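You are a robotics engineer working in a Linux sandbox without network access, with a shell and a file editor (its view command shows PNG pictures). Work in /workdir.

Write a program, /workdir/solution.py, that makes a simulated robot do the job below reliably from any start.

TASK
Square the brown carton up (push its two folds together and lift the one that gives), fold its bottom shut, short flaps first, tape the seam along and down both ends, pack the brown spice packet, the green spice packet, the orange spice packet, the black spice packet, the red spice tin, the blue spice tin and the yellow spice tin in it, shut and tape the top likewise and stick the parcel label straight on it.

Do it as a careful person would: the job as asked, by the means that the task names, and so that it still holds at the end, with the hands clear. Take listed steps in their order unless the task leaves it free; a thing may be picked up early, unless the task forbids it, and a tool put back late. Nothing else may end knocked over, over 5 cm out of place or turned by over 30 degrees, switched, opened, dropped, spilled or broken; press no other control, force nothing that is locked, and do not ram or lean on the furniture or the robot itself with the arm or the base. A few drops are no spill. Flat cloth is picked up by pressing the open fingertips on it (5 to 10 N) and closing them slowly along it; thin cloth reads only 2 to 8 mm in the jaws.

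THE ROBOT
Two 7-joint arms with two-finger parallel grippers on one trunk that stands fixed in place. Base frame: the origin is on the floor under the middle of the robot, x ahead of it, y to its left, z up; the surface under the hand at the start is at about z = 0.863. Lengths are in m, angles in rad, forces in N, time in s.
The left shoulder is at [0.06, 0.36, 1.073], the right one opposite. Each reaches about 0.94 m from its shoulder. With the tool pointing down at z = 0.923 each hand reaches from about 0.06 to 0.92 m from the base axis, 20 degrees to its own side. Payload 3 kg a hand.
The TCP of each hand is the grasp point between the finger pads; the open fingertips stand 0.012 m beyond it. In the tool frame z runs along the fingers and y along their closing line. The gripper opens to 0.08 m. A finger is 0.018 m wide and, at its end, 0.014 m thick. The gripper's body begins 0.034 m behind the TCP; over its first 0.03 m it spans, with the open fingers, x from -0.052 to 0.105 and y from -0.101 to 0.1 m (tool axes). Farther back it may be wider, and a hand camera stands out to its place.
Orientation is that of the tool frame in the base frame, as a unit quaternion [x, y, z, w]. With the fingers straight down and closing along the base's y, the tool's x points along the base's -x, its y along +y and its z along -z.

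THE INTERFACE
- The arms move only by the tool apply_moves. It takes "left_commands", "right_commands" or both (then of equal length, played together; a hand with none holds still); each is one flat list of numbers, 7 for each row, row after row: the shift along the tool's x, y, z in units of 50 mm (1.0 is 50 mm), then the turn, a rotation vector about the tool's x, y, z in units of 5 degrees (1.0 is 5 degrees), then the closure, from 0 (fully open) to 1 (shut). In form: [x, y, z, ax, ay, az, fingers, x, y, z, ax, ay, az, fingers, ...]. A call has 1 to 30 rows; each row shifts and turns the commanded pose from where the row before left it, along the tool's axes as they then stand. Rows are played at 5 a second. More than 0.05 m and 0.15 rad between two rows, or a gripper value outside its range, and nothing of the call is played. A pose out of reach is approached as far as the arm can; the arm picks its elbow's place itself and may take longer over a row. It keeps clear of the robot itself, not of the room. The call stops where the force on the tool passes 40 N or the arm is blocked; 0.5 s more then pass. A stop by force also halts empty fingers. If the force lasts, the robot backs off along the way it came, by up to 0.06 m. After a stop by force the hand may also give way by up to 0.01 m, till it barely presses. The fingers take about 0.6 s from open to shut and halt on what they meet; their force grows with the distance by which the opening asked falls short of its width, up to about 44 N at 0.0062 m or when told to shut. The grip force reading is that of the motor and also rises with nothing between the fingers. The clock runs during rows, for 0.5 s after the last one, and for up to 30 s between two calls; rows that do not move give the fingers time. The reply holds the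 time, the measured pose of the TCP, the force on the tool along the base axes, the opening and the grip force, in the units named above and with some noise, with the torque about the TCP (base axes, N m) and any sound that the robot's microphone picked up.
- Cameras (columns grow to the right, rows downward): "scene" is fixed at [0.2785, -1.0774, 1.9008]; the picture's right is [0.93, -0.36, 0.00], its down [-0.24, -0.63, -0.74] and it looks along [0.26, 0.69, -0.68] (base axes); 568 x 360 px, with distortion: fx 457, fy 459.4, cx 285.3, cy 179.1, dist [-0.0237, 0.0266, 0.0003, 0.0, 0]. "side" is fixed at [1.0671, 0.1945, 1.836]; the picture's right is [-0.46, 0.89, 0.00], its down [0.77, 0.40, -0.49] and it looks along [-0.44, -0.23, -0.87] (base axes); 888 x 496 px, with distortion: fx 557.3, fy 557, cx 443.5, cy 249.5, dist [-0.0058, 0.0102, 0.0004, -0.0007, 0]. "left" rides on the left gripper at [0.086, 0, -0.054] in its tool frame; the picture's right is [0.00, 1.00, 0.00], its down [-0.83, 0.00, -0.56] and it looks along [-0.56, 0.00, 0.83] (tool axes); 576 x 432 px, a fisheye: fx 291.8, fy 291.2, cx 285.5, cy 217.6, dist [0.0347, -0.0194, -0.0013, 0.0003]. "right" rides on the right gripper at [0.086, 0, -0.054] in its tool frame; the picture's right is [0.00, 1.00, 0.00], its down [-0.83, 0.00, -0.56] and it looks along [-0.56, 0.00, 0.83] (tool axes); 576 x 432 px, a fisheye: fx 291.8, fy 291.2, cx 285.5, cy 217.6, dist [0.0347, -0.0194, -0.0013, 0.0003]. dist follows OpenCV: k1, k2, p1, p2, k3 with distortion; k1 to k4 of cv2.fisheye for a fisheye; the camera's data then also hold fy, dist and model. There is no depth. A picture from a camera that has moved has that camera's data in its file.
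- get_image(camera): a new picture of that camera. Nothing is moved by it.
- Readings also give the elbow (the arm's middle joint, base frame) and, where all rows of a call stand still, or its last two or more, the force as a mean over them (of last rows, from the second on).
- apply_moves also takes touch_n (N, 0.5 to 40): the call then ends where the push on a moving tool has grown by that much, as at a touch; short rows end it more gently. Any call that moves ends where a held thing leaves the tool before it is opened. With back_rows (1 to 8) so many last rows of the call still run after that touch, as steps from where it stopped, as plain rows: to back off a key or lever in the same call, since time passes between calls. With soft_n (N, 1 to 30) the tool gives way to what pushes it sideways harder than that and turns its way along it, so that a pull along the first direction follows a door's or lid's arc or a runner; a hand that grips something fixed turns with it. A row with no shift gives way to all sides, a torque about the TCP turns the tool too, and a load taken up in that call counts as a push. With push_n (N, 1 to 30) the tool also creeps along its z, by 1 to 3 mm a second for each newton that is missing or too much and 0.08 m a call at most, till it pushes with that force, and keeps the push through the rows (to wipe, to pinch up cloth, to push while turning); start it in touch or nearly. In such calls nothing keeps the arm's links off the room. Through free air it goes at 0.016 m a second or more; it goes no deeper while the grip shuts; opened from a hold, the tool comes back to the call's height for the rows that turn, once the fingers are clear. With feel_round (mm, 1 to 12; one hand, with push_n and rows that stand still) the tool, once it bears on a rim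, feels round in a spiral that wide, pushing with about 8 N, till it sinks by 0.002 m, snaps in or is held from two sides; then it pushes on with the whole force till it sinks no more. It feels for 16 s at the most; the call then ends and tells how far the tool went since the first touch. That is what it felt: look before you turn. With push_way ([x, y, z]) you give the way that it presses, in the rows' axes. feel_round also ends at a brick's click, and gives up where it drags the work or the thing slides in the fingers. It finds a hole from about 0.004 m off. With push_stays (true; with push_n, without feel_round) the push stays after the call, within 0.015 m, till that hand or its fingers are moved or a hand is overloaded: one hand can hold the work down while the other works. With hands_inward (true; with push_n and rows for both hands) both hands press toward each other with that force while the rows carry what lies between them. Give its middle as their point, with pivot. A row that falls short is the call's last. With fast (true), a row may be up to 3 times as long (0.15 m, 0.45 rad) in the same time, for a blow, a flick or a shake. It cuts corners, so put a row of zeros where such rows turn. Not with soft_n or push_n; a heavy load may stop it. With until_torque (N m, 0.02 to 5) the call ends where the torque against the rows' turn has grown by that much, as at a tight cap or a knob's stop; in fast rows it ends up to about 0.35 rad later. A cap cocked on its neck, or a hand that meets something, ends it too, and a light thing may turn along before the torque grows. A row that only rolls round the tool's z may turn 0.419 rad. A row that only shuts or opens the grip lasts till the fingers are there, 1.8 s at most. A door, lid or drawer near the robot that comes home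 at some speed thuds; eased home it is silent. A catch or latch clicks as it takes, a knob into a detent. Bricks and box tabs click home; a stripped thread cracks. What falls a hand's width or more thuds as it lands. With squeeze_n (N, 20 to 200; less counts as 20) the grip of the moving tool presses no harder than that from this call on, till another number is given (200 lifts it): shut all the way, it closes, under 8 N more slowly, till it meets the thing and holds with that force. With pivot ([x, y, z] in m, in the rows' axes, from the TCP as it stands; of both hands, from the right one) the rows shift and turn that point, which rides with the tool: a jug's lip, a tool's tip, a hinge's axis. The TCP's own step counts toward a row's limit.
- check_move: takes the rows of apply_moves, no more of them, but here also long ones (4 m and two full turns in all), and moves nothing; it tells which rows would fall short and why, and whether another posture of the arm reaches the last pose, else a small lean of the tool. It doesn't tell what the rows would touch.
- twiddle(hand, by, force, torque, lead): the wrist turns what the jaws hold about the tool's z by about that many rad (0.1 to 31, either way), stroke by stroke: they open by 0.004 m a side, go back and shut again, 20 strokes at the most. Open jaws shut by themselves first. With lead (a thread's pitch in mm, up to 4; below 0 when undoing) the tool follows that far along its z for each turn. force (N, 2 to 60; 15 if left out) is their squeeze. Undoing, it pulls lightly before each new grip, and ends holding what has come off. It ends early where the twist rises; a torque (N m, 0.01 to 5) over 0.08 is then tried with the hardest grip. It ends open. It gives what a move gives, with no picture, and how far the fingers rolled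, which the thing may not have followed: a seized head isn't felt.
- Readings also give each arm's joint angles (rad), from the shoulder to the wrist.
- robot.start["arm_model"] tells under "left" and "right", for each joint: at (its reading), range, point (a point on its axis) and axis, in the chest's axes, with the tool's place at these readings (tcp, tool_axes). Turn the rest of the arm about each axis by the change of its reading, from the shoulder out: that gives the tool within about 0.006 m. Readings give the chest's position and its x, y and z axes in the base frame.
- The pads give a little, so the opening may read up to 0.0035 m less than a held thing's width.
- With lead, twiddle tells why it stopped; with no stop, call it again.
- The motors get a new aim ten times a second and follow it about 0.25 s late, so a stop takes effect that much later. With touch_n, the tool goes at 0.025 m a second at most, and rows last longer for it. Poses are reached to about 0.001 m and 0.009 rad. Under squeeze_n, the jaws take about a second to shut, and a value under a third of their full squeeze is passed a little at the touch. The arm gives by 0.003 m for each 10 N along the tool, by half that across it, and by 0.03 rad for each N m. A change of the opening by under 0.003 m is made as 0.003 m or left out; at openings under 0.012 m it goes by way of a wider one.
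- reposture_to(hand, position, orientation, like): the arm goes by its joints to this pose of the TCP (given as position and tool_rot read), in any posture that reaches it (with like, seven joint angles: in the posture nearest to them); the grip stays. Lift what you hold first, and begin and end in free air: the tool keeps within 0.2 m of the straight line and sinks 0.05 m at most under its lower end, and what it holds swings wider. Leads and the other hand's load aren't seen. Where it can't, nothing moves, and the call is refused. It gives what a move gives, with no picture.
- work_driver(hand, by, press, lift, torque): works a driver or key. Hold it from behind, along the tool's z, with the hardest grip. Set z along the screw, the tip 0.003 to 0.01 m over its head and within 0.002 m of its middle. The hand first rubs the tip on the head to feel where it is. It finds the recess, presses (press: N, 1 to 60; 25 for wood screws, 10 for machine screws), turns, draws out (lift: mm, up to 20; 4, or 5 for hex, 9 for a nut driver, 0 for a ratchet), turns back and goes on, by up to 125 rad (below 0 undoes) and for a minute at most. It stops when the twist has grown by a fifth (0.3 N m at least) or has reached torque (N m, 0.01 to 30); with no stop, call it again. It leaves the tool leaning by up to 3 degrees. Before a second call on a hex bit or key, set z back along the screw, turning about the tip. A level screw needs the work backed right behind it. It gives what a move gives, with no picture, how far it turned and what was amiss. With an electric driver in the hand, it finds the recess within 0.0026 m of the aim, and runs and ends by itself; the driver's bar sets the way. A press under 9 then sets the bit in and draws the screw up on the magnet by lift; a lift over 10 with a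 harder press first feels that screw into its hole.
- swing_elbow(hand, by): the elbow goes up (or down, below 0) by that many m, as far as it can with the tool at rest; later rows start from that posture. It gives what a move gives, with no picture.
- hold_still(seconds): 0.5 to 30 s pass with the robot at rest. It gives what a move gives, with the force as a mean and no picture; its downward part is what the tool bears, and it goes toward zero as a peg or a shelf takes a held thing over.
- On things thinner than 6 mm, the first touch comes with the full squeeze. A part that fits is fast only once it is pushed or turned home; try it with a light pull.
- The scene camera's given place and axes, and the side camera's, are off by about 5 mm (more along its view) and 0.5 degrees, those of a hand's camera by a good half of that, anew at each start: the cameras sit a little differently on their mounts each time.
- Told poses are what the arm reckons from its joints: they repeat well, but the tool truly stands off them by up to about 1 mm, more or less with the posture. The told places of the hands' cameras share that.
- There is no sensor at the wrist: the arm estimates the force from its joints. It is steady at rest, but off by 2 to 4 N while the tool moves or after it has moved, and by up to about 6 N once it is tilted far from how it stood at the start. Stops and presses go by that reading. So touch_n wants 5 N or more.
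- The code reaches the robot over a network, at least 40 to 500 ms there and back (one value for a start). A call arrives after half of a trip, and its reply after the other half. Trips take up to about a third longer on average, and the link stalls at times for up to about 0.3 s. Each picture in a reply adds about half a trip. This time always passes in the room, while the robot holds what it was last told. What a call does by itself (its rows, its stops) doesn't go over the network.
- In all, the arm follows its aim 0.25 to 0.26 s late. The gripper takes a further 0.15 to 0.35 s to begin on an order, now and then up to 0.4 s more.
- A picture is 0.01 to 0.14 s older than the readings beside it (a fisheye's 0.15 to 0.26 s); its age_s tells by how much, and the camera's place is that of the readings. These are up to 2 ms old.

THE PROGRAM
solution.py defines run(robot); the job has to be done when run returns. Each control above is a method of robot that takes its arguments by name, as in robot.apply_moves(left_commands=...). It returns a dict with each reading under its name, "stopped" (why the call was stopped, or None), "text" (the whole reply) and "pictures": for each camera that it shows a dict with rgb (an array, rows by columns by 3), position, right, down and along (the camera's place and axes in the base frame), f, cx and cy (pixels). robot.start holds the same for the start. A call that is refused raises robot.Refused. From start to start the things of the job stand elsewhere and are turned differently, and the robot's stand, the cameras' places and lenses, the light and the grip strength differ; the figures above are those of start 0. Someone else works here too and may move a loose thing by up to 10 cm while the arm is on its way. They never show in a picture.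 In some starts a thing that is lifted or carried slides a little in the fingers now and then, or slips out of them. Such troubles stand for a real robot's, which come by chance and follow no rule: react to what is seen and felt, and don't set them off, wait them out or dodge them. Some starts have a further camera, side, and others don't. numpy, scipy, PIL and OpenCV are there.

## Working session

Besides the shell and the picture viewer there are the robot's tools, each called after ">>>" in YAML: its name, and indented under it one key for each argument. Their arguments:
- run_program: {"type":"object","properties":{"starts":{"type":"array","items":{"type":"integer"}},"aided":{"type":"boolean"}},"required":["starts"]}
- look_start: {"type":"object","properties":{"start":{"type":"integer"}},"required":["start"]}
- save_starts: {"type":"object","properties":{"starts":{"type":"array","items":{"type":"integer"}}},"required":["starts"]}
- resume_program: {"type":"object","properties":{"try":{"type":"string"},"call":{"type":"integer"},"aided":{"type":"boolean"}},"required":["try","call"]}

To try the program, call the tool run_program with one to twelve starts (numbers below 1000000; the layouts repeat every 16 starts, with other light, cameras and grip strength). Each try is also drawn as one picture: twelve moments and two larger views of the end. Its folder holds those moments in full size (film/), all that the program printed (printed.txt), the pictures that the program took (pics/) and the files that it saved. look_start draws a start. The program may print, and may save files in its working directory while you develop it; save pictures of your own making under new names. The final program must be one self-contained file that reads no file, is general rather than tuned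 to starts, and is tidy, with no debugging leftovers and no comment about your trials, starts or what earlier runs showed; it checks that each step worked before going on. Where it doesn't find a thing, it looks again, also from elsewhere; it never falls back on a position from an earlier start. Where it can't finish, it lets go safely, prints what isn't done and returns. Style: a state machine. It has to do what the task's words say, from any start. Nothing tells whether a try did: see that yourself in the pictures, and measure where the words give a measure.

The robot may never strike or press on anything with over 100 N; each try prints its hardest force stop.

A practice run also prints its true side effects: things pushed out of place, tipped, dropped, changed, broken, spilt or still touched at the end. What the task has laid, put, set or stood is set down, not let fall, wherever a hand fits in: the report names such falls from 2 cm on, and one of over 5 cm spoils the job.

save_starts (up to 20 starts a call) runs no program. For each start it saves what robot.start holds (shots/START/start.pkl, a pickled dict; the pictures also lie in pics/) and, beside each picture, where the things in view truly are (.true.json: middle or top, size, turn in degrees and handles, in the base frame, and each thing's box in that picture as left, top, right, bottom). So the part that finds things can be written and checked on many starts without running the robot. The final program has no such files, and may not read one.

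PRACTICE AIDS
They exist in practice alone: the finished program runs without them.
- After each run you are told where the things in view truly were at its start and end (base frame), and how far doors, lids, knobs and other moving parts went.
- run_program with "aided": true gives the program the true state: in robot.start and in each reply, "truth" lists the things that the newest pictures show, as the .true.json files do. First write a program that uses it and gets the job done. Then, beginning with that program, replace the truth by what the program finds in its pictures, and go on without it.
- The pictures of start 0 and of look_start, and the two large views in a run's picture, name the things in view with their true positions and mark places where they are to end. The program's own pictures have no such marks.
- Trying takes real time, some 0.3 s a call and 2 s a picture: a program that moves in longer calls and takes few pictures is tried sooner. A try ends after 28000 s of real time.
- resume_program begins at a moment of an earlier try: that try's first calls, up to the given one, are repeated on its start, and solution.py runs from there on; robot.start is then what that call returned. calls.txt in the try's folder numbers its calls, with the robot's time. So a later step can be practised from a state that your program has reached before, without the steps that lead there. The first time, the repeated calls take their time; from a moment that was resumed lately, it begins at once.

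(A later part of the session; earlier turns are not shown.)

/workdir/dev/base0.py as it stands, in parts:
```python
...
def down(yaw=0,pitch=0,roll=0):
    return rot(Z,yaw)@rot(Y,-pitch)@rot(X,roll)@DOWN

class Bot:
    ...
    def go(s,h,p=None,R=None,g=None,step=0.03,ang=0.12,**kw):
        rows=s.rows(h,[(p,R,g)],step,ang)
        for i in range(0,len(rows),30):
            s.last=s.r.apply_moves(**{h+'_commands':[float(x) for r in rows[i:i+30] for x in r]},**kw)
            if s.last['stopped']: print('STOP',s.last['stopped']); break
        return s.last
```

```bash
cd /workdir; ls runs/002_start13 runs/002_start13/*/; grep -v "^    {" runs/002_start13/printed.txt | head -90; cat runs/002_start13/calls.txt | cut -c1-200
```

```text
runs/002_start13:
calls.txt
film
film.png
pics
printed.txt
solution.py

runs/002_start13/film/:
00_0s.png
01_0s.png
02_6s.png
03_6s.png
04_12s.png
05_12s.png
06_18s.png
07_18s.png
08_26s.png
09_26s.png
10_26s.png
11_26s.png

runs/002_start13/pics/:
000_left.json
000_left.png
000_right.json
000_right.png
000_scene.json
000_scene.png
000_side.json
000_side.png
002_right.json
002_right.png
004_right.json
004_right.png
007_right.json
007_right.png
009_right.json
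009_right.png
012_right.json
012_right.png
014_right.json
014_right.png
017_right.json
017_right.png
019_right.json
019_right.png
022_right.json
022_right.png
/workdir/runs/002_start13 ['.link', 'solution.py', 'printed.txt', 'pics']
['Refused', 'start']
{'name': 'brown carton', 'centre': [0.66, -0.015, 0.865], 'size': [0.24, 0.101, 0.004], 'yaw': -94.0, 'tilt': 0, 'foot_top_z': [0.863, 0.866]}
{'name': 'spice packet', 'centre': [0.698, 0.412, 0.882], 'size': [0.07, 0.044, 0.038], 'yaw': -110.0, 'tilt': 0, 'foot_top_z': [0.863, 0.901]}
{'name': 'brown carton inside', 'top': [0.616, -0.012, 0.951], 'size': [0.228, 0.158], 'yaw': -94.0}
{'name': 'spice packet', 'centre': [0.385, 0.196, 0.882], 'size': [0.07, 0.044, 0.038], 'yaw': -85.0, 'tilt': 0, 'foot_top_z': [0.863, 0.901]}
{'name': 'spice packet', 'centre': [0.552, 0.324, 0.882], 'size': [0.07, 0.044, 0.038], 'yaw': 158.0, 'tilt': 0, 'foot_top_z': [0.863, 0.901]}
{'name': 'spice packet', 'centre': [0.877, 0.267, 0.882], 'size': [0.07, 0.044, 0.038], 'yaw': 15.0, 'tilt': 0, 'foot_top_z': [0.863, 0.901]}
{'name': 'spice tin', 'centre': [0.707, 0.309, 0.882], 'size': [0.048, 0.048, 0.039], 'yaw': -158.0, 'tilt': 0, 'foot_top_z': [0.863, 0.902]}
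{'name': 'spice tin', 'centre': [0.514, 0.207, 0.882], 'size': [0.048, 0.048, 0.039], 'yaw': 66.0, 'tilt': 0, 'foot_top_z': [0.863, 0.902]}
{'name': 'spice tin', 'centre': [0.603, 0.212, 0.882], 'size': [0.048, 0.048, 0.039], 'yaw': 60.0, 'tilt': 0, 'foot_top_z': [0.863, 0.902]}
{'name': 'parcel label', 'centre': [0.691, -0.551, 0.938], 'size': [0.076, 0.114, 0.0], 'yaw': -88.0, 'tilt': 0, 'foot_top_z': [0.937, 0.939]}
{'name': 'brown carton back bottom flap', 'centre': [0.556, -0.178, 0.875], 'handles': [[0.519, -0.215, 0.875]], 'moves': 'turns', 'axis': [-0.06, -1.0, 0.0], 'pivot': [0.599, -0.181, 0.875], 'now': 0.0, 'shut_open': [90.0, 0.0]}
{'name': 'brown carton right bottom flap', 'centre': [0.558, -0.214, 0.868], 'handles': [[0.525, -0.184, 0.867]], 'moves': 'turns', 'axis': [0.06, 1.0, -0.03], 'pivot': [0.601, -0.216, 0.868], 'now': -0.0, 'shut_open': [90.0, 0.0]}
{'name': 'brown carton back wall', 'centre': [0.65, -0.184, 0.875], 'moves': 'turns', 'axis': [-1.0, 0.06, 0.0], 'pivot': [0.642, -0.304, 0.873], 'now': 178.0, 'shut_open': [90.0, 0.0]}
{'name': 'brown carton front bottom flap', 'centre': [0.567, -0.009, 0.865], 'handles': [[0.534, 0.032, 0.865]], 'moves': 'turns', 'axis': [0.06, 1.0, 0.0], 'pivot': [0.61, -0.011, 0.865], 'now': 0.0, 'shut_open': [90.0, 0.0]}
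{'name': 'brown carton left bottom flap', 'centre': [0.573, 0.026, 0.872], 'handles': [[0.536, 0.001, 0.873]], 'moves': 'turns', 'axis': [-0.06, -1.0, 0.03], 'pivot': [0.616, 0.023, 0.872], 'now': 0.0, 'shut_open': [90.0, 0.0]}
{'name': 'red tape gun', 'centre': [0.605, -0.378, 0.892], 'size': [0.307, 0.125, 0.058], 'yaw': 12.0, 'tilt': 0, 'foot_top_z': [0.863, 0.921], 'handles': [[0.517, -0.415, 0.892]]}
1.4547481536865234 ['stopped', 'text', 't', 'left_position', 'left_tool_rot', 'left_ft_force', 'left_torque', 'left_opening', 'left_grip_force', 'left_joint angles', 'left_elbow', 'right_position', 'right_tool_rot', 'right_ft_force', 'right_torque', 'right_opening', 'right_grip_force', 'right_joint angles', 'right_elbow', "right joints allow a turn about the tool's z of", 'chest position', 'chest axes', 'truth', 'pictures'] []
t: 2.0
left_position: [0.5039, 0.3179, 1.1565]
left_tool_rot: [0.0, 1.0, 0.0, 0.0]
left_ft_force: [-0.4, 0.8, 0.1]
left_torque: [-0.16, 0.05, -0.05]
left_opening: 0.08
left_grip_force: 0.0
left_joint angles: [0.033, -0.358, 0.052, 2.227, 0.019, 1.271, 0.077]
left_elbow: [0.026, 0.3572, 1.3981]
right_position: [0.7201, -0.1001, 1.1199]
right_tool_rot: [0.001, 0.967, -0.003, 0.256]
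right_ft_force: [-1.0, 1.5, 0.7]
right_torque: [0.09, 0.0, 0.11]
right_opening: 0.08
right_grip_force: 0.1
right_joint angles: [0.335, 0.246, 0.073, 1.78, -0.356, 0.663, 0.634]
right_elbow: [0.2059, -0.3029, 1.359]
right joints allow a turn about the tool's z of: [1.571, -4.363]
chest position: [-0.0002, -0.0001, 1.073]
chest axes: [[1.0, 0.0, 0.0002], [0.0, 1.0, 0.0], [-0.0002, 0.0, 1.0]]
1.0530695915222168 taken
1.2028708457946777 ['stopped', 'text', 't', 'left_position', 'left_tool_rot', 'left_ft_force', 'left_torque', 'left_opening', 'left_grip_force', 'left_joint angles', 'left_elbow', 'right_position', 'right_tool_rot', 'right_ft_force', 'right_torque', 'right_opening', 'right_grip_force', 'right_joint angles', 'right_elbow', "right joints allow a turn about the tool's z of", 'chest position', 'chest axes', 'truth', 'pictures'] []
t: 3.9
left_position: [0.5041, 0.3181, 1.1565]
left_tool_rot: [0.0, 1.0, 0.0, 0.0]
left_ft_force: [-0.1, 0.9, -0.3]
left_torque: [-0.2, -0.04, 0.03]
left_opening: 0.08
left_grip_force: 0.0
left_joint angles: [0.033, -0.358, 0.052, 2.227, 0.019, 1.271, 0.077]
left_elbow: [0.0269, 0.357, 1.398]
right_position: [0.7603, -0.1793, 1.1002]
right_tool_rot: [0.0, 0.965, 0.002, 0.26]
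right_ft_force: [0.1, 1.0, 1.8]
right_torque: [-0.08, 0.2, 0.17]
right_opening: 0.08
right_grip_force: 0.0
right_joint angles: [0.215, 0.293, 0.054, 1.78, -0.265, 0.571, 0.45]
right_elbow: [0.225, -0.319, 1.352]
right joints allow a turn about the tool's z of: [1.745, -4.363]
chest position: [-0.0001, -0.0, 1.073]
chest axes: [[1.0, 0.0, 0.0001], [0.0, 1.0, -0.0001], [-0.0001, 0.0001, 1.0]]
0.9102344512939453 taken
1.5002551078796387 ['stopped', 'text', 't', 'left_position', 'left_tool_rot', 'left_ft_force', 'left_torque', 'left_opening', 'left_grip_force', 'left_joint angles', 'left_elbow', 'right_position', 'right_tool_rot', 'right_ft_force', 'right_torque', 'right_opening', 'right_grip_force', 'right_joint angles', 'right_elbow', "right joints allow a turn about the tool's z of", 'chest position', 'chest axes', 'truth', 'pictures'] []
t: 6.1
left_position: [0.504, 0.3178, 1.1565]
left_tool_rot: [0.0, 1.0, 0.0, 0.0]
left_ft_force: [0.0, -0.2, -0.7]
left_torque: [-0.14, -0.08, 0.04]
left_opening: 0.08
left_grip_force: 0.2
left_joint angles: [0.033, -0.358, 0.052, 2.227, 0.019, 1.271, 0.077]
left_elbow: [0.0259, 0.3571, 1.3979]
right_position: [0.7596, -0.0207, 1.1003]
right_tool_rot: [0.001, 0.965, 0.0, 0.261]
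right_ft_force: [-0.4, -0.2, 1.1]
right_torque: [-0.11, 0.03, 0.16]
right_opening: 0.08
right_grip_force: 0.0
right_joint angles: [0.44, 0.487, 0.056, 1.47, -0.391, 0.747, 0.716]
right_elbow: [0.2581, -0.2621, 1.314]
right joints allow a turn about the tool's z of: [1.92, -4.538]
chest position: [-0.0001, -0.0003, 1.073]
chest axes: [[1.0, 0.0, 0.0001], [0.0, 1.0, 0.0002], [-0.0001, -0.0002, 1.0]]
1.2312510013580322 taken
1.3308024406433105 ['stopped', 'text', 't', 'left_position', 'left_tool_rot', 'left_ft_force', 'left_torque', 'left_opening', 'left_grip_force', 'left_joint angles', 'left_elbow', 'right_position', 'right_tool_rot', 'right_ft_force', 'right_torque', 'right_opening', 'right_grip_force', 'right_joint angles', 'right_elbow', "right joints allow a turn about the tool's z of", 'chest position', 'chest axes', 'truth', 'pictures'] []
t: 8.1
left_position: [0.5039, 0.318, 1.1564]
left_tool_rot: [0.0, 1.0, 0.0, 0.0]
left_ft_force: [0.1, -0.3, 0.2]
left_torque: [-0.02, -0.01, -0.12]
1 2.0 s apply_moves
2 2.3 s get_image
3 3.9 s apply_moves
4 4.1 s get_image
5 6.1 s apply_moves
6 6.3 s get_image
7 8.1 s apply_moves
8 8.3 s get_image
9 12.0 s apply_moves
10 12.2 s get_image
11 14.8 s apply_moves
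12 14.9 s get_image
13 17.9 s apply_moves
14 18.1 s get_image
15 20.6 s apply_moves
16 20.8 s get_image
17 25.8 s apply_moves
18 26.0 s get_image
```

View /workdir/runs/002_start13/film.png

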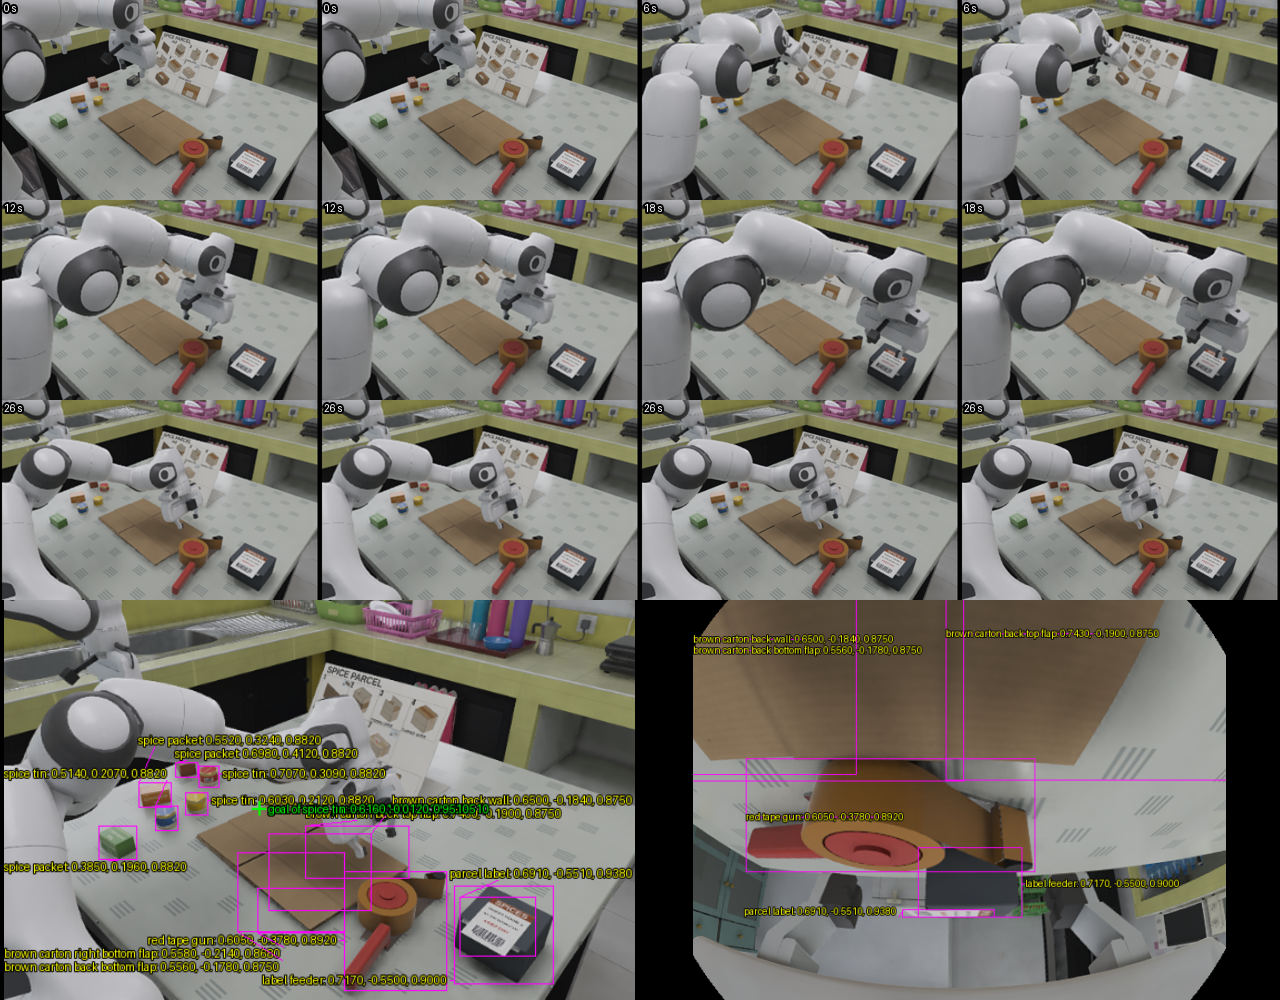

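```bash
cd /workdir; cat > dev/mont.py <<'E'
import sys,glob
from PIL import Image, ImageDraw
# usage: mont.py out cols scale files... ; suffix :r rotates
out,cols,sc=sys.argv[1],int(sys.argv[2]),float(sys.argv[3])
ims=[]
for f in sys.argv[4:]:
    r=f.endswith(':r'); f=f[:-2] if r else f
    im=Image.open(f).convert('RGB')
    if r: im=im.rotate(180)
    im=im.resize((int(im.width*sc),int(im.height*sc)),Image.LANCZOS)
    ImageDraw.Draw(im).text((4,4),f.split('/')[-1],fill=(255,255,0)); ims.append(im)
w=max(i.width for i in ims);h=max(i.height for i in ims)
W=Image.new('RGB',(w*cols,h*((len(ims)+cols-1)//cols)))
for k,im in enumerate(ims): W.paste(im,((k%cols)*w,(k//cols)*h))
W.save(out)
E
P=runs/002_start13/pics; python3 dev/mont.py v/a.png 2 1.7 $P/002_right.png:r $P/004_right.png:r $P/007_right.png:r $P/009_right.png:r;  python3 dev/mont.py v/b.png 2 1.7 $P/012_right.png:r $P/014_right.png:r $P/017_right.png:r $P/019_right.png:r
```

```text
(no output)
```

View /workdir/v/a.png

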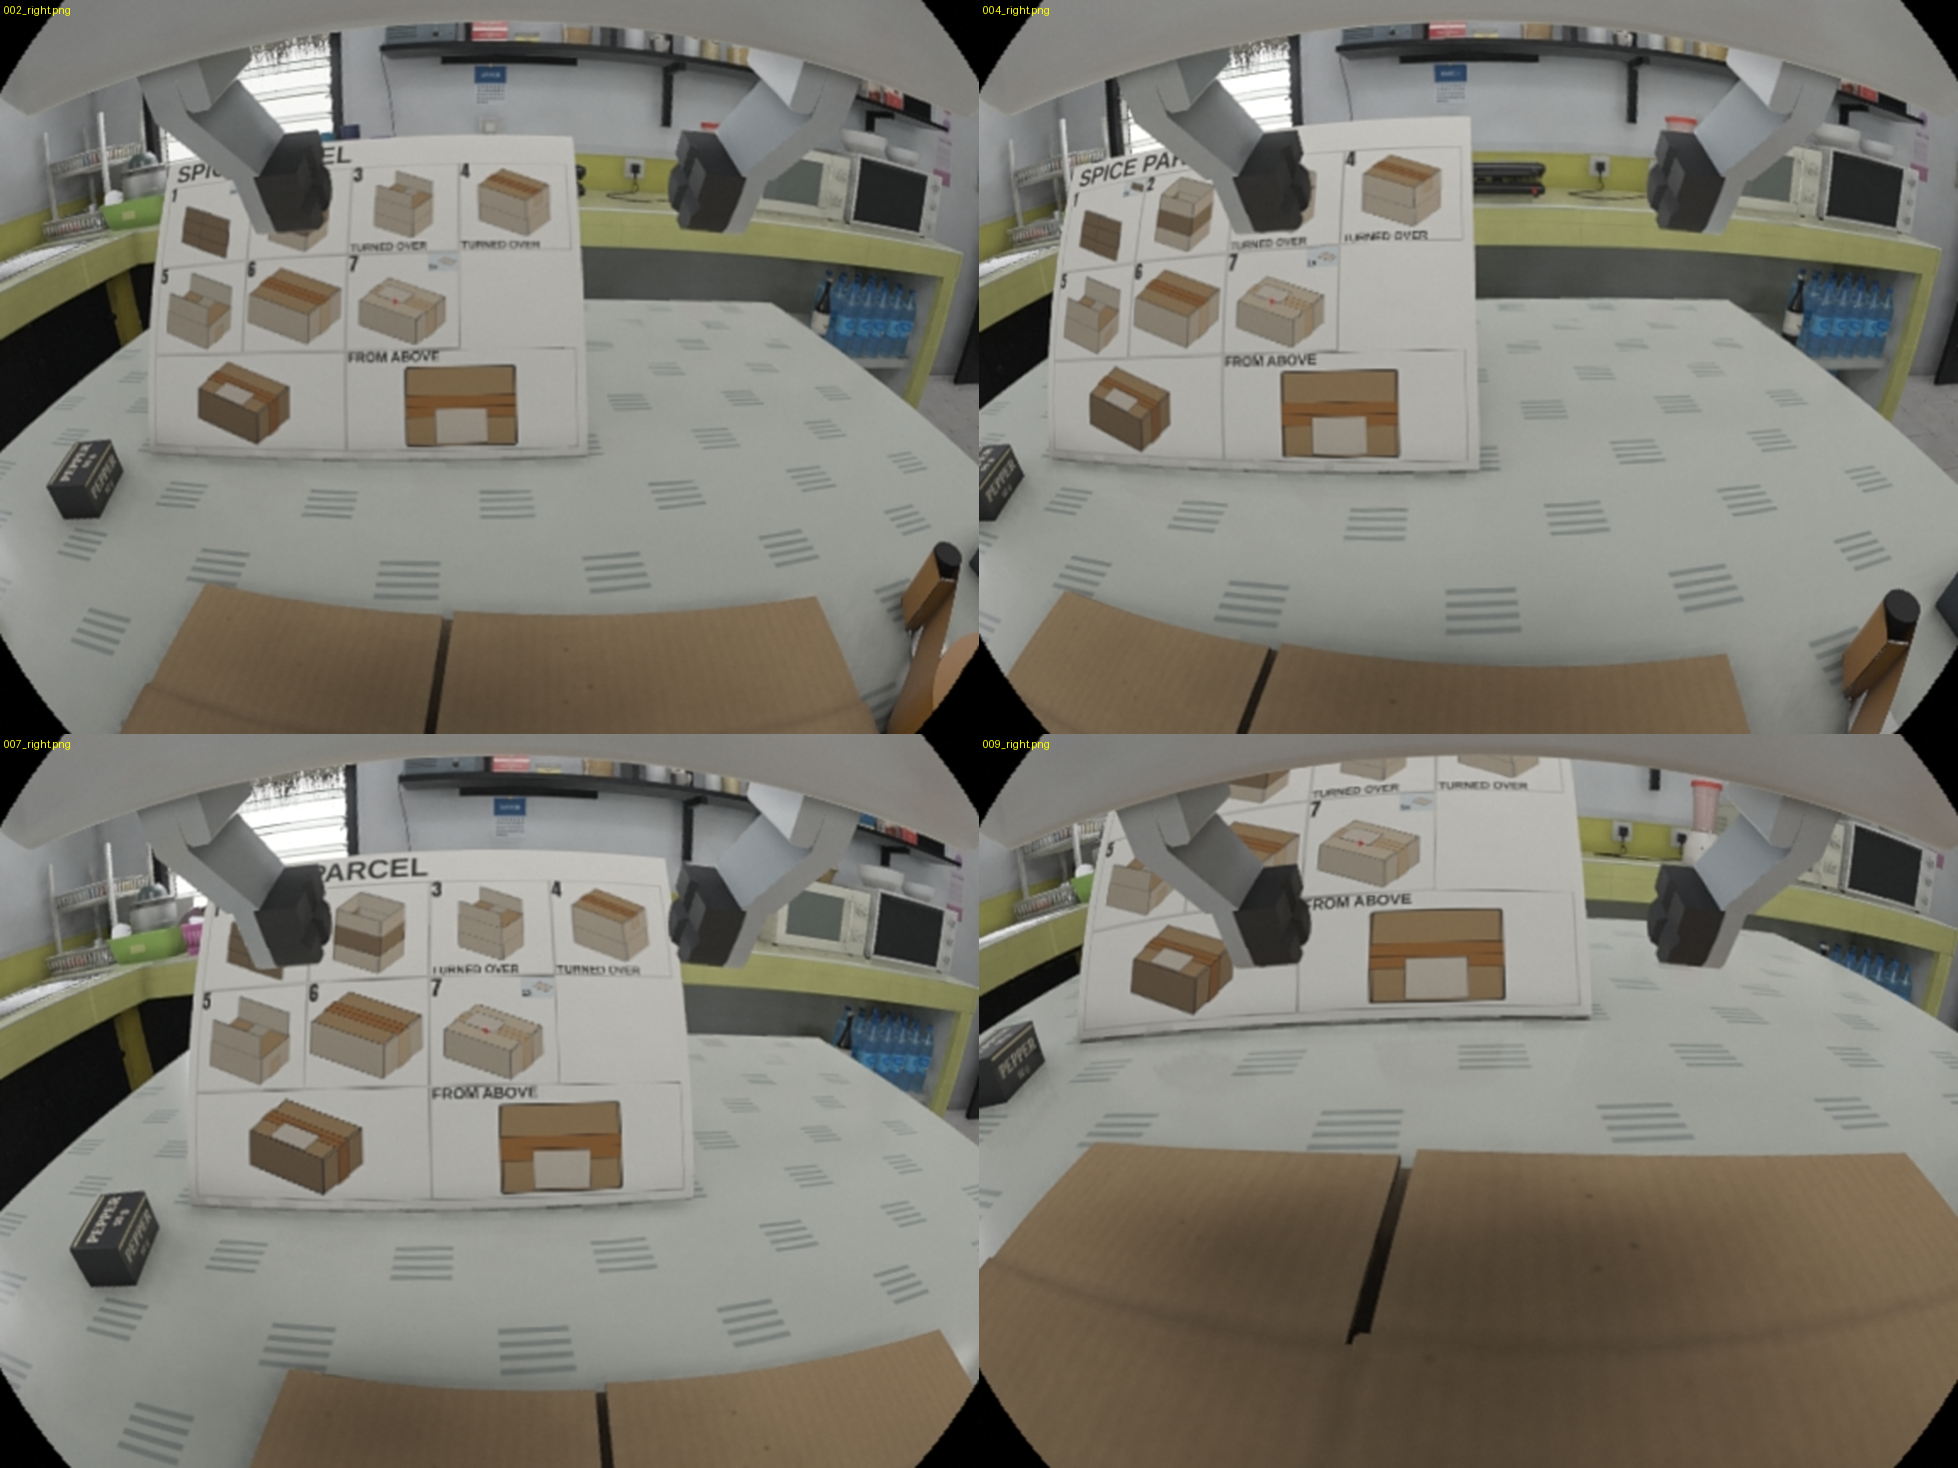

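View /workdir/v/b.png

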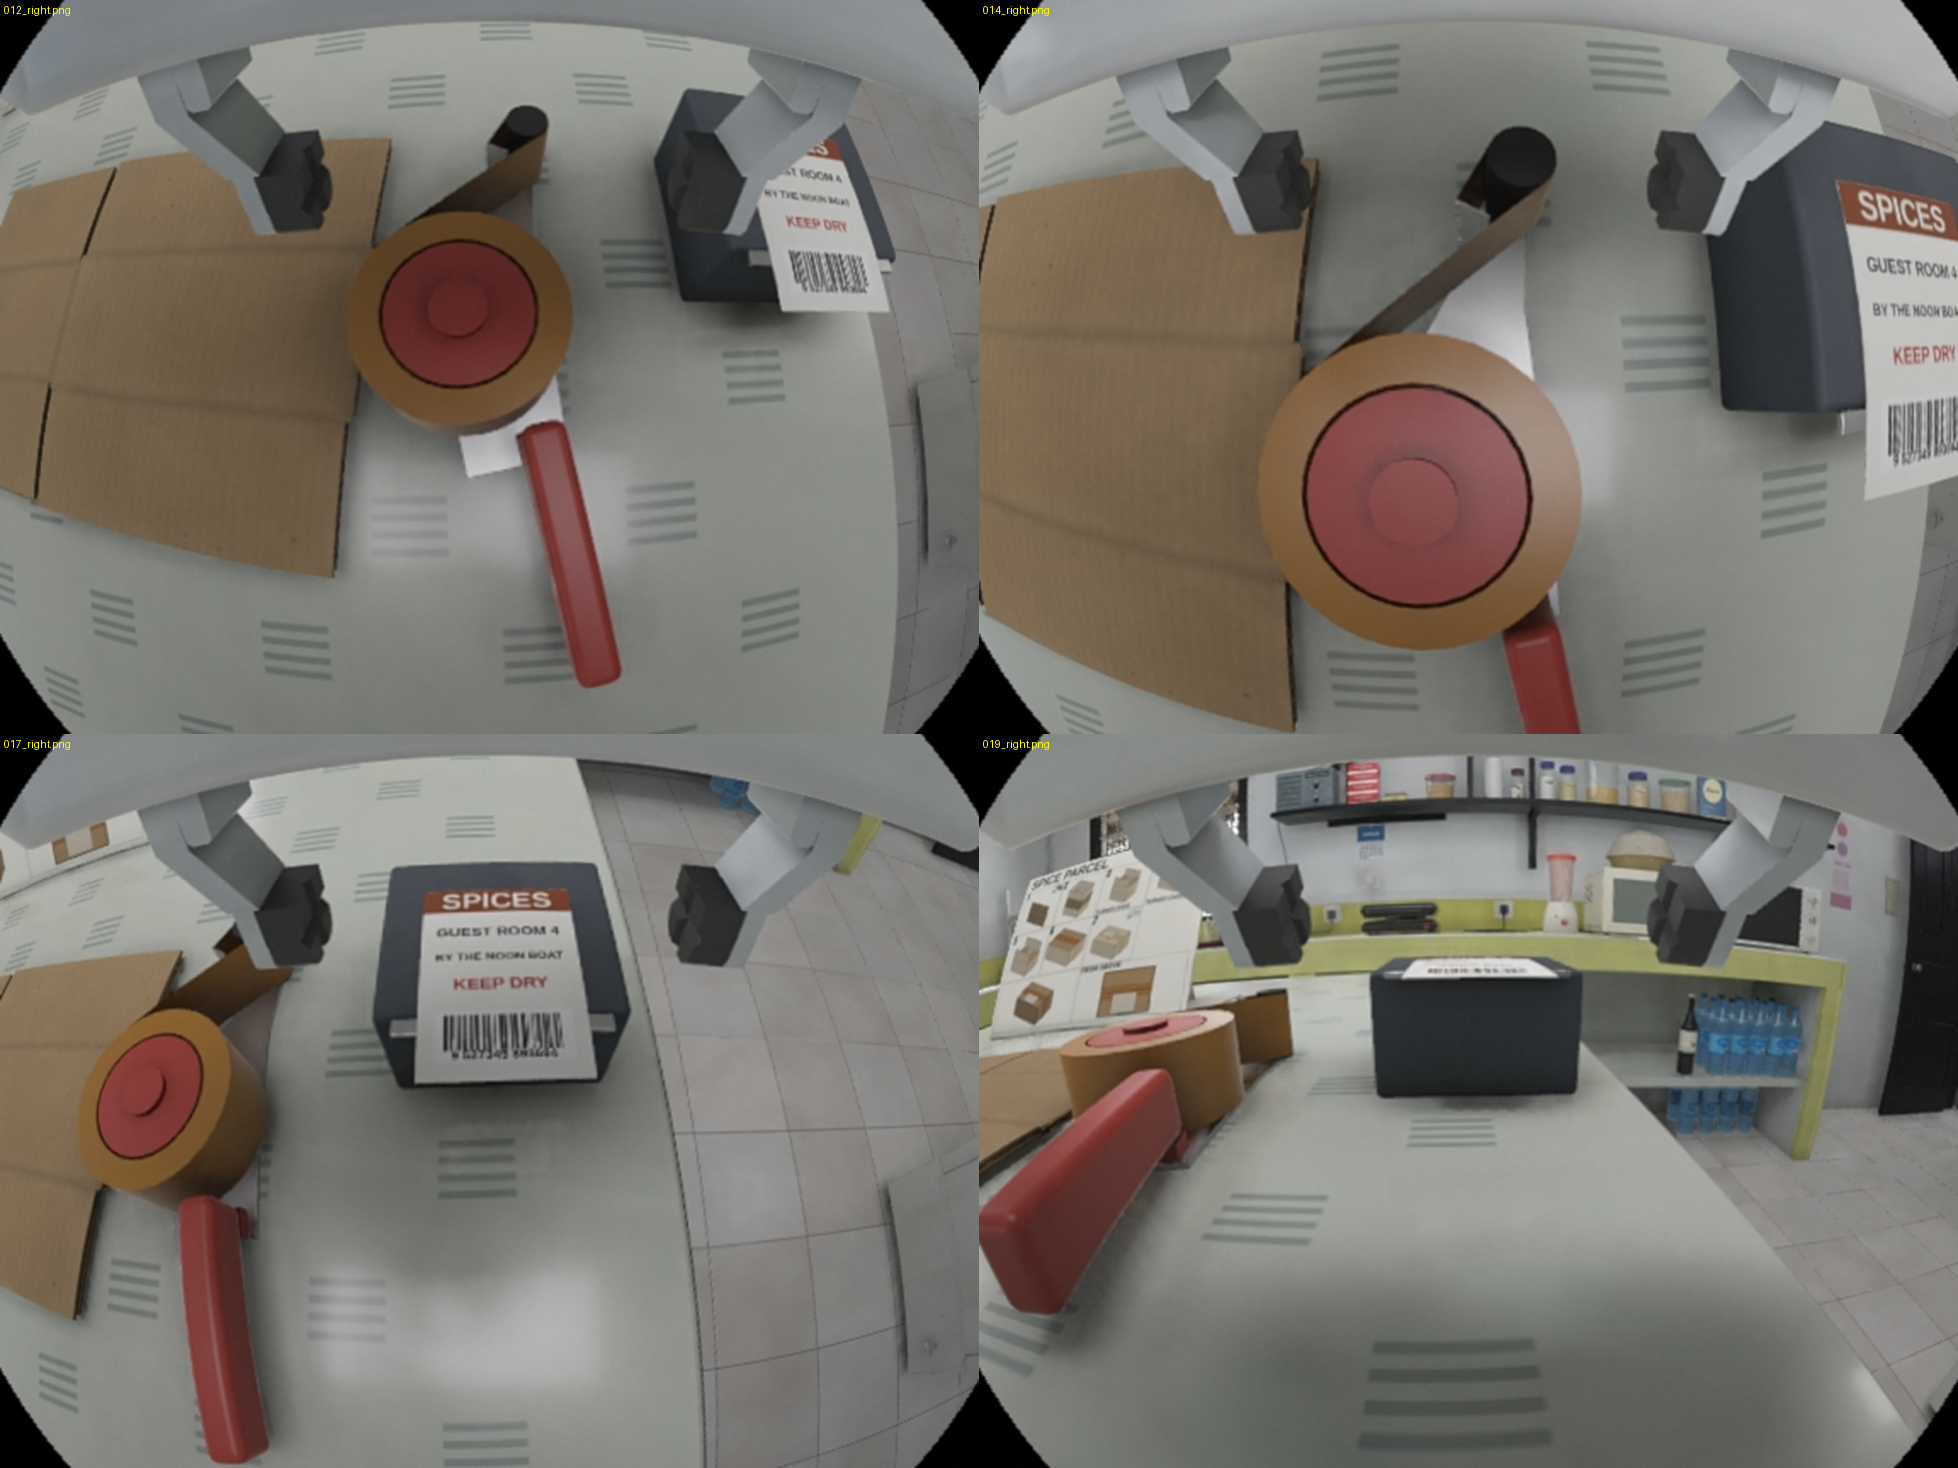

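```bash
cd /workdir; cat >> dev/base0.py <<'E'
CAM_T=np.array([0.086,0,-0.054])
def cam_pose(cam,yaw,pitch):
    """tool pose that puts the camera at cam, looking pitch degrees up from straight down"""
    R=down(yaw,pitch-34.3); return np.array(cam)-R@CAM_T,R
E
cat dev/base0.py > solution.py; cat >> solution.py <<'E'
def run(robot):
    b=Bot(robot)
    def look(p,R):
        r=b.go('right',p,R); print(r['right_position'],p,r['right_joint angles'])
        r=robot.get_image(camera='right')
        for t in r.get('truth',[]):
            if 'leaf' in t['name'] or 'gun' in t['name']: print('   ',t)
    look([0.72,-0.10,1.15],down(0,20))
    look([0.86,0.07,1.12],down(0,20))
    look([0.86,-0.07,1.12],down(0,20))
    look([0.83,0.07,1.04],down(0,20))
    look([0.83,-0.07,1.04],down(0,20))
    look([0.79,0.0,0.97],down(0,20))
    b.go('right',[0.72,-0.10,1.15],down(0,0))
    look(*cam_pose([0.74,-0.37,1.03],0,0))
    look(*cam_pose([0.60,-0.37,1.10],0,0))
    look(*cam_pose([0.52,-0.40,1.03],0,0))
    b.go('right',[0.72,-0.25,1.1],down(0,0))
    look(*cam_pose([0.74,-0.22,0.975],-90,55))
    b.go('right',[0.72,-0.3,1.15],down(0,0))
    look(*cam_pose([0.74,-0.49,1.03],90,40))
    b.go('right',[0.72,-0.3,1.15],down(90,0))
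    look(*cam_pose([0.85,-0.33,1.0],180,40))
E
```

```text
(no output)
```

>>> run_program:
  starts: [13]
  aided: true

```text
start 13: the program ran to its end; ended at 42 s after 28 calls; force stops 0; side effects: none; picture: runs/003_start13/film.png
truly, at the start (base frame, m): brown carton middle [0.66, -0.015, 0.865], turned -94.0 degrees; spice packet middle [0.698, 0.412, 0.882], turned -110.0 degrees; brown carton inside top [0.616, -0.012, 0.951], turned -94.0 degrees; spice packet middle [0.385, 0.196, 0.882], turned -85.0 degrees; spice packet middle [0.552, 0.324, 0.882], turned 158.0 degrees; spice packet middle [0.877, 0.267, 0.882], turned 15.0 degrees; spice tin middle [0.707, 0.309, 0.882], turned -158.0 degrees; spice tin middle [0.514, 0.207, 0.882], turned 66.0 degrees; spice tin middle [0.603, 0.212, 0.882], turned 60.0 degrees; parcel label middle [0.691, -0.551, 0.938], turned -88.0 degrees; brown carton back bottom flap middle [0.556, -0.178, 0.875], turned to 0.0 degrees (shut 90.0, open 0.0); brown carton right bottom flap middle [0.558, -0.214, 0.868], turned to -0.0 degrees (shut 90.0, open 0.0); brown carton back wall middle [0.65, -0.184, 0.875], turned to 178.0 degrees (shut 90.0, open 0.0); brown carton front bottom flap middle [0.567, -0.009, 0.865], turned to 0.0 degrees (shut 90.0, open 0.0); brown carton left bottom flap middle [0.573, 0.026, 0.872], turned to 0.0 degrees (shut 90.0, open 0.0); red tape gun middle [0.605, -0.378, 0.892], turned 12.0 degrees
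truly, at the end (base frame, m): brown carton middle [0.66, -0.015, 0.865], turned -94.0 degrees; spice packet middle [0.698, 0.412, 0.882], turned -110.0 degrees; brown carton inside top [0.616, -0.012, 0.951], turned -94.0 degrees; spice packet middle [0.385, 0.196, 0.882], turned -85.0 degrees; spice packet middle [0.552, 0.324, 0.882], turned 158.0 degrees; spice packet middle [0.877, 0.267, 0.882], turned 15.0 degrees; spice tin middle [0.707, 0.309, 0.882], turned -158.0 degrees; spice tin middle [0.514, 0.207, 0.882], turned 66.0 degrees; spice tin middle [0.603, 0.212, 0.882], turned 60.0 degrees; parcel label middle [0.691, -0.551, 0.938], turned -88.0 degrees; brown carton right top flap middle [0.737, -0.225, 0.868], turned to -0.0 degrees (shut 90.0, open 0.0); red tape gun middle [0.605, -0.378, 0.892], turned 12.0 degrees; brown carton back top flap middle [0.743, -0.19, 0.875], turned to 0.0 degrees (shut 90.0, open 0.0); brown carton back wall middle [0.65, -0.184, 0.875], turned to 178.0 degrees (shut 90.0, open 0.0); label feeder middle [0.717, -0.55, 0.9], turned -88.0 degrees; brown carton right bottom flap middle [0.558, -0.214, 0.868], turned to -0.0 degrees (shut 90.0, open 0.0)
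truly, parts that move: brown carton back bottom flap turns from 90 (shut) to 0 (open) degrees: 0 at the start, 0 to 0 on the way, 0 at the end; brown carton right bottom flap turns from 90 (shut) to 0 (open) degrees: -0 at the start, -0 to -0 on the way, -0 at the end; brown carton back wall turns from 90 (shut) to 0 (open) degrees: 178 at the start, 178 to 178 on the way, 178 at the end; brown carton front bottom flap turns from 90 (shut) to 0 (open) degrees: 0 at the start, 0 to 0 on the way, 0 at the end; brown carton left bottom flap turns from 90 (shut) to 0 (open) degrees: 0 at the start, 0 to 0 on the way, 0 at the end; brown carton back top flap turns from 90 (shut) to 0 (open) degrees: 0 at the start, 0 to 0 on the way, 0 at the end; brown carton front top flap turns from 90 (shut) to 0 (open) degrees: 0 at the start, 0 to 0 on the way, 0 at the end; brown carton left top flap turns from 90 (shut) to 0 (open) degrees: 0 at the start, 0 to 0 on the way, 0 at the end
centre': [1.05, 0.032, 0.996], 'size': [0.42, 0.193, 0.265], 'yaw': -88.0, 'tilt': 0, 'foot_top_z': [0.863, 1.128]}
[0.8131, -0.002, 1.1211] [0.83, 0.07, 1.04] [0.475, 1.021, 0.014, 0.447, -0.175, 1.361, 0.487]
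    {'name': 'carton leaflet', 'centre': [1.05, 0.032, 0.996], 'size': [0.42, 0.193, 0.265], 'yaw': -88.0, 'tilt': 0, 'foot_top_z': [0.863, 1.128]}
[0.8298, -0.0704, 1.0391] [0.83, -0.07, 1.04] [0.447, 0.787, -0.105, 1.079, -0.07, 0.955, 0.422]
    {'name': 'carton leaflet', 'centre': [1.05, 0.032, 0.996], 'size': [0.42, 0.193, 0.265], 'yaw': -88.0, 'tilt': 0, 'foot_top_z': [0.863, 1.128]}
[0.7898, -0.0004, 0.9709] [0.79, 0.0, 0.97] [0.56, 0.812, -0.115, 1.211, -0.115, 0.817, 0.56]
[0.7588, -0.2756, 1.0121] [ 0.78061405 -0.37        0.93692745] [0.127, 1.044, -0.065, 0.545, 0.096, 1.939, 0.101]
    {'name': 'red tape gun', 'centre': [0.605, -0.378, 0.892], 'size': [0.307, 0.125, 0.058], 'yaw': 12.0, 'tilt': 0, 'foot_top_z': [0.863, 0.921], 'handles': [[0.517, -0.415, 0.892]]}
[0.6411, -0.3705, 1.0064] [ 0.64061405 -0.37        1.00692745] [0.033, 0.567, -0.063, 1.393, 0.014, 1.785, -0.031]
    {'name': 'red tape gun', 'centre': [0.605, -0.378, 0.892], 'size': [0.307, 0.125, 0.058], 'yaw': 12.0, 'tilt': 0, 'foot_top_z': [0.863, 0.921], 'handles': [[0.517, -0.415, 0.892]]}
[0.5596, -0.3998, 0.9369] [ 0.56061405 -0.4         0.93692745] [0.01, 0.387, -0.082, 1.866, -0.014, 1.491, -0.072]
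    {'name': 'red tape gun', 'centre': [0.605, -0.378, 0.892], 'size': [0.307, 0.125, 0.058], 'yaw': 12.0, 'tilt': 0, 'foot_top_z': [0.863, 0.921], 'handles': [[0.517, -0.415, 0.892]]}
[0.7399, -0.3192, 0.9545] [ 0.74       -0.31953583  0.95488486] [0.4, 0.569, -0.316, 1.609, -0.216, 1.037, 1.812]
    {'name': 'red tape gun', 'centre': [0.605, -0.378, 0.892], 'size': [0.307, 0.125, 0.058], 'yaw': 12.0, 'tilt': 0, 'foot_top_z': [0.863, 0.921], 'handles': [[0.517, -0.415, 0.892]]}
[0.7404, -0.3998, 0.9844] [ 0.74       -0.39906195  0.9848085 ] [-0.195, 0.492, 0.138, 1.611, 0.04, 1.047, -1.667]
    {'name': 'red tape gun', 'centre': [0.605, -0.378, 0.892], 'size': [0.307, 0.125, 0.058], 'yaw': 12.0, 'tilt': 0, 'foot_top_z': [0.863, 0.921], 'handles': [[0.517, -0.415, 0.892]]}
[0.7598, -0.3305, 0.9548] [ 0.75906195 -0.33        0.9548085 ] [-0.216, 0.67, 0.346, 1.415, -0.229, 1.194, -2.976]
    {'name': 'red tape gun', 'centre': [0.605, -0.378, 0.892], 'size': [0.307, 0.125, 0.058], 'yaw': 12.0, 'tilt': 0, 'foot_top_z': [0.863, 0.921], 'handles': [[0.517, -0.415, 0.892]]}
```

```bash
cd /workdir; P=runs/003_start13/pics; L=($(ls $P/*_right.png)); echo ${L[@]};  python3 dev/mont.py v/a.png 2 1.7 ${L[2]}:r ${L[3]}:r ${L[5]}:r ${L[6]}:r;  python3 dev/mont.py v/b.png 2 1.7 ${L[7]}:r ${L[10]}:r ${L[11]}:r ${L[12]}:r
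```

```text
runs/003_start13/pics/000_right.png runs/003_start13/pics/002_right.png runs/003_start13/pics/004_right.png runs/003_start13/pics/007_right.png runs/003_start13/pics/009_right.png runs/003_start13/pics/011_right.png runs/003_start13/pics/014_right.png runs/003_start13/pics/018_right.png runs/003_start13/pics/020_right.png runs/003_start13/pics/022_right.png runs/003_start13/pics/027_right.png runs/003_start13/pics/031_right.png runs/003_start13/pics/035_right.png
```

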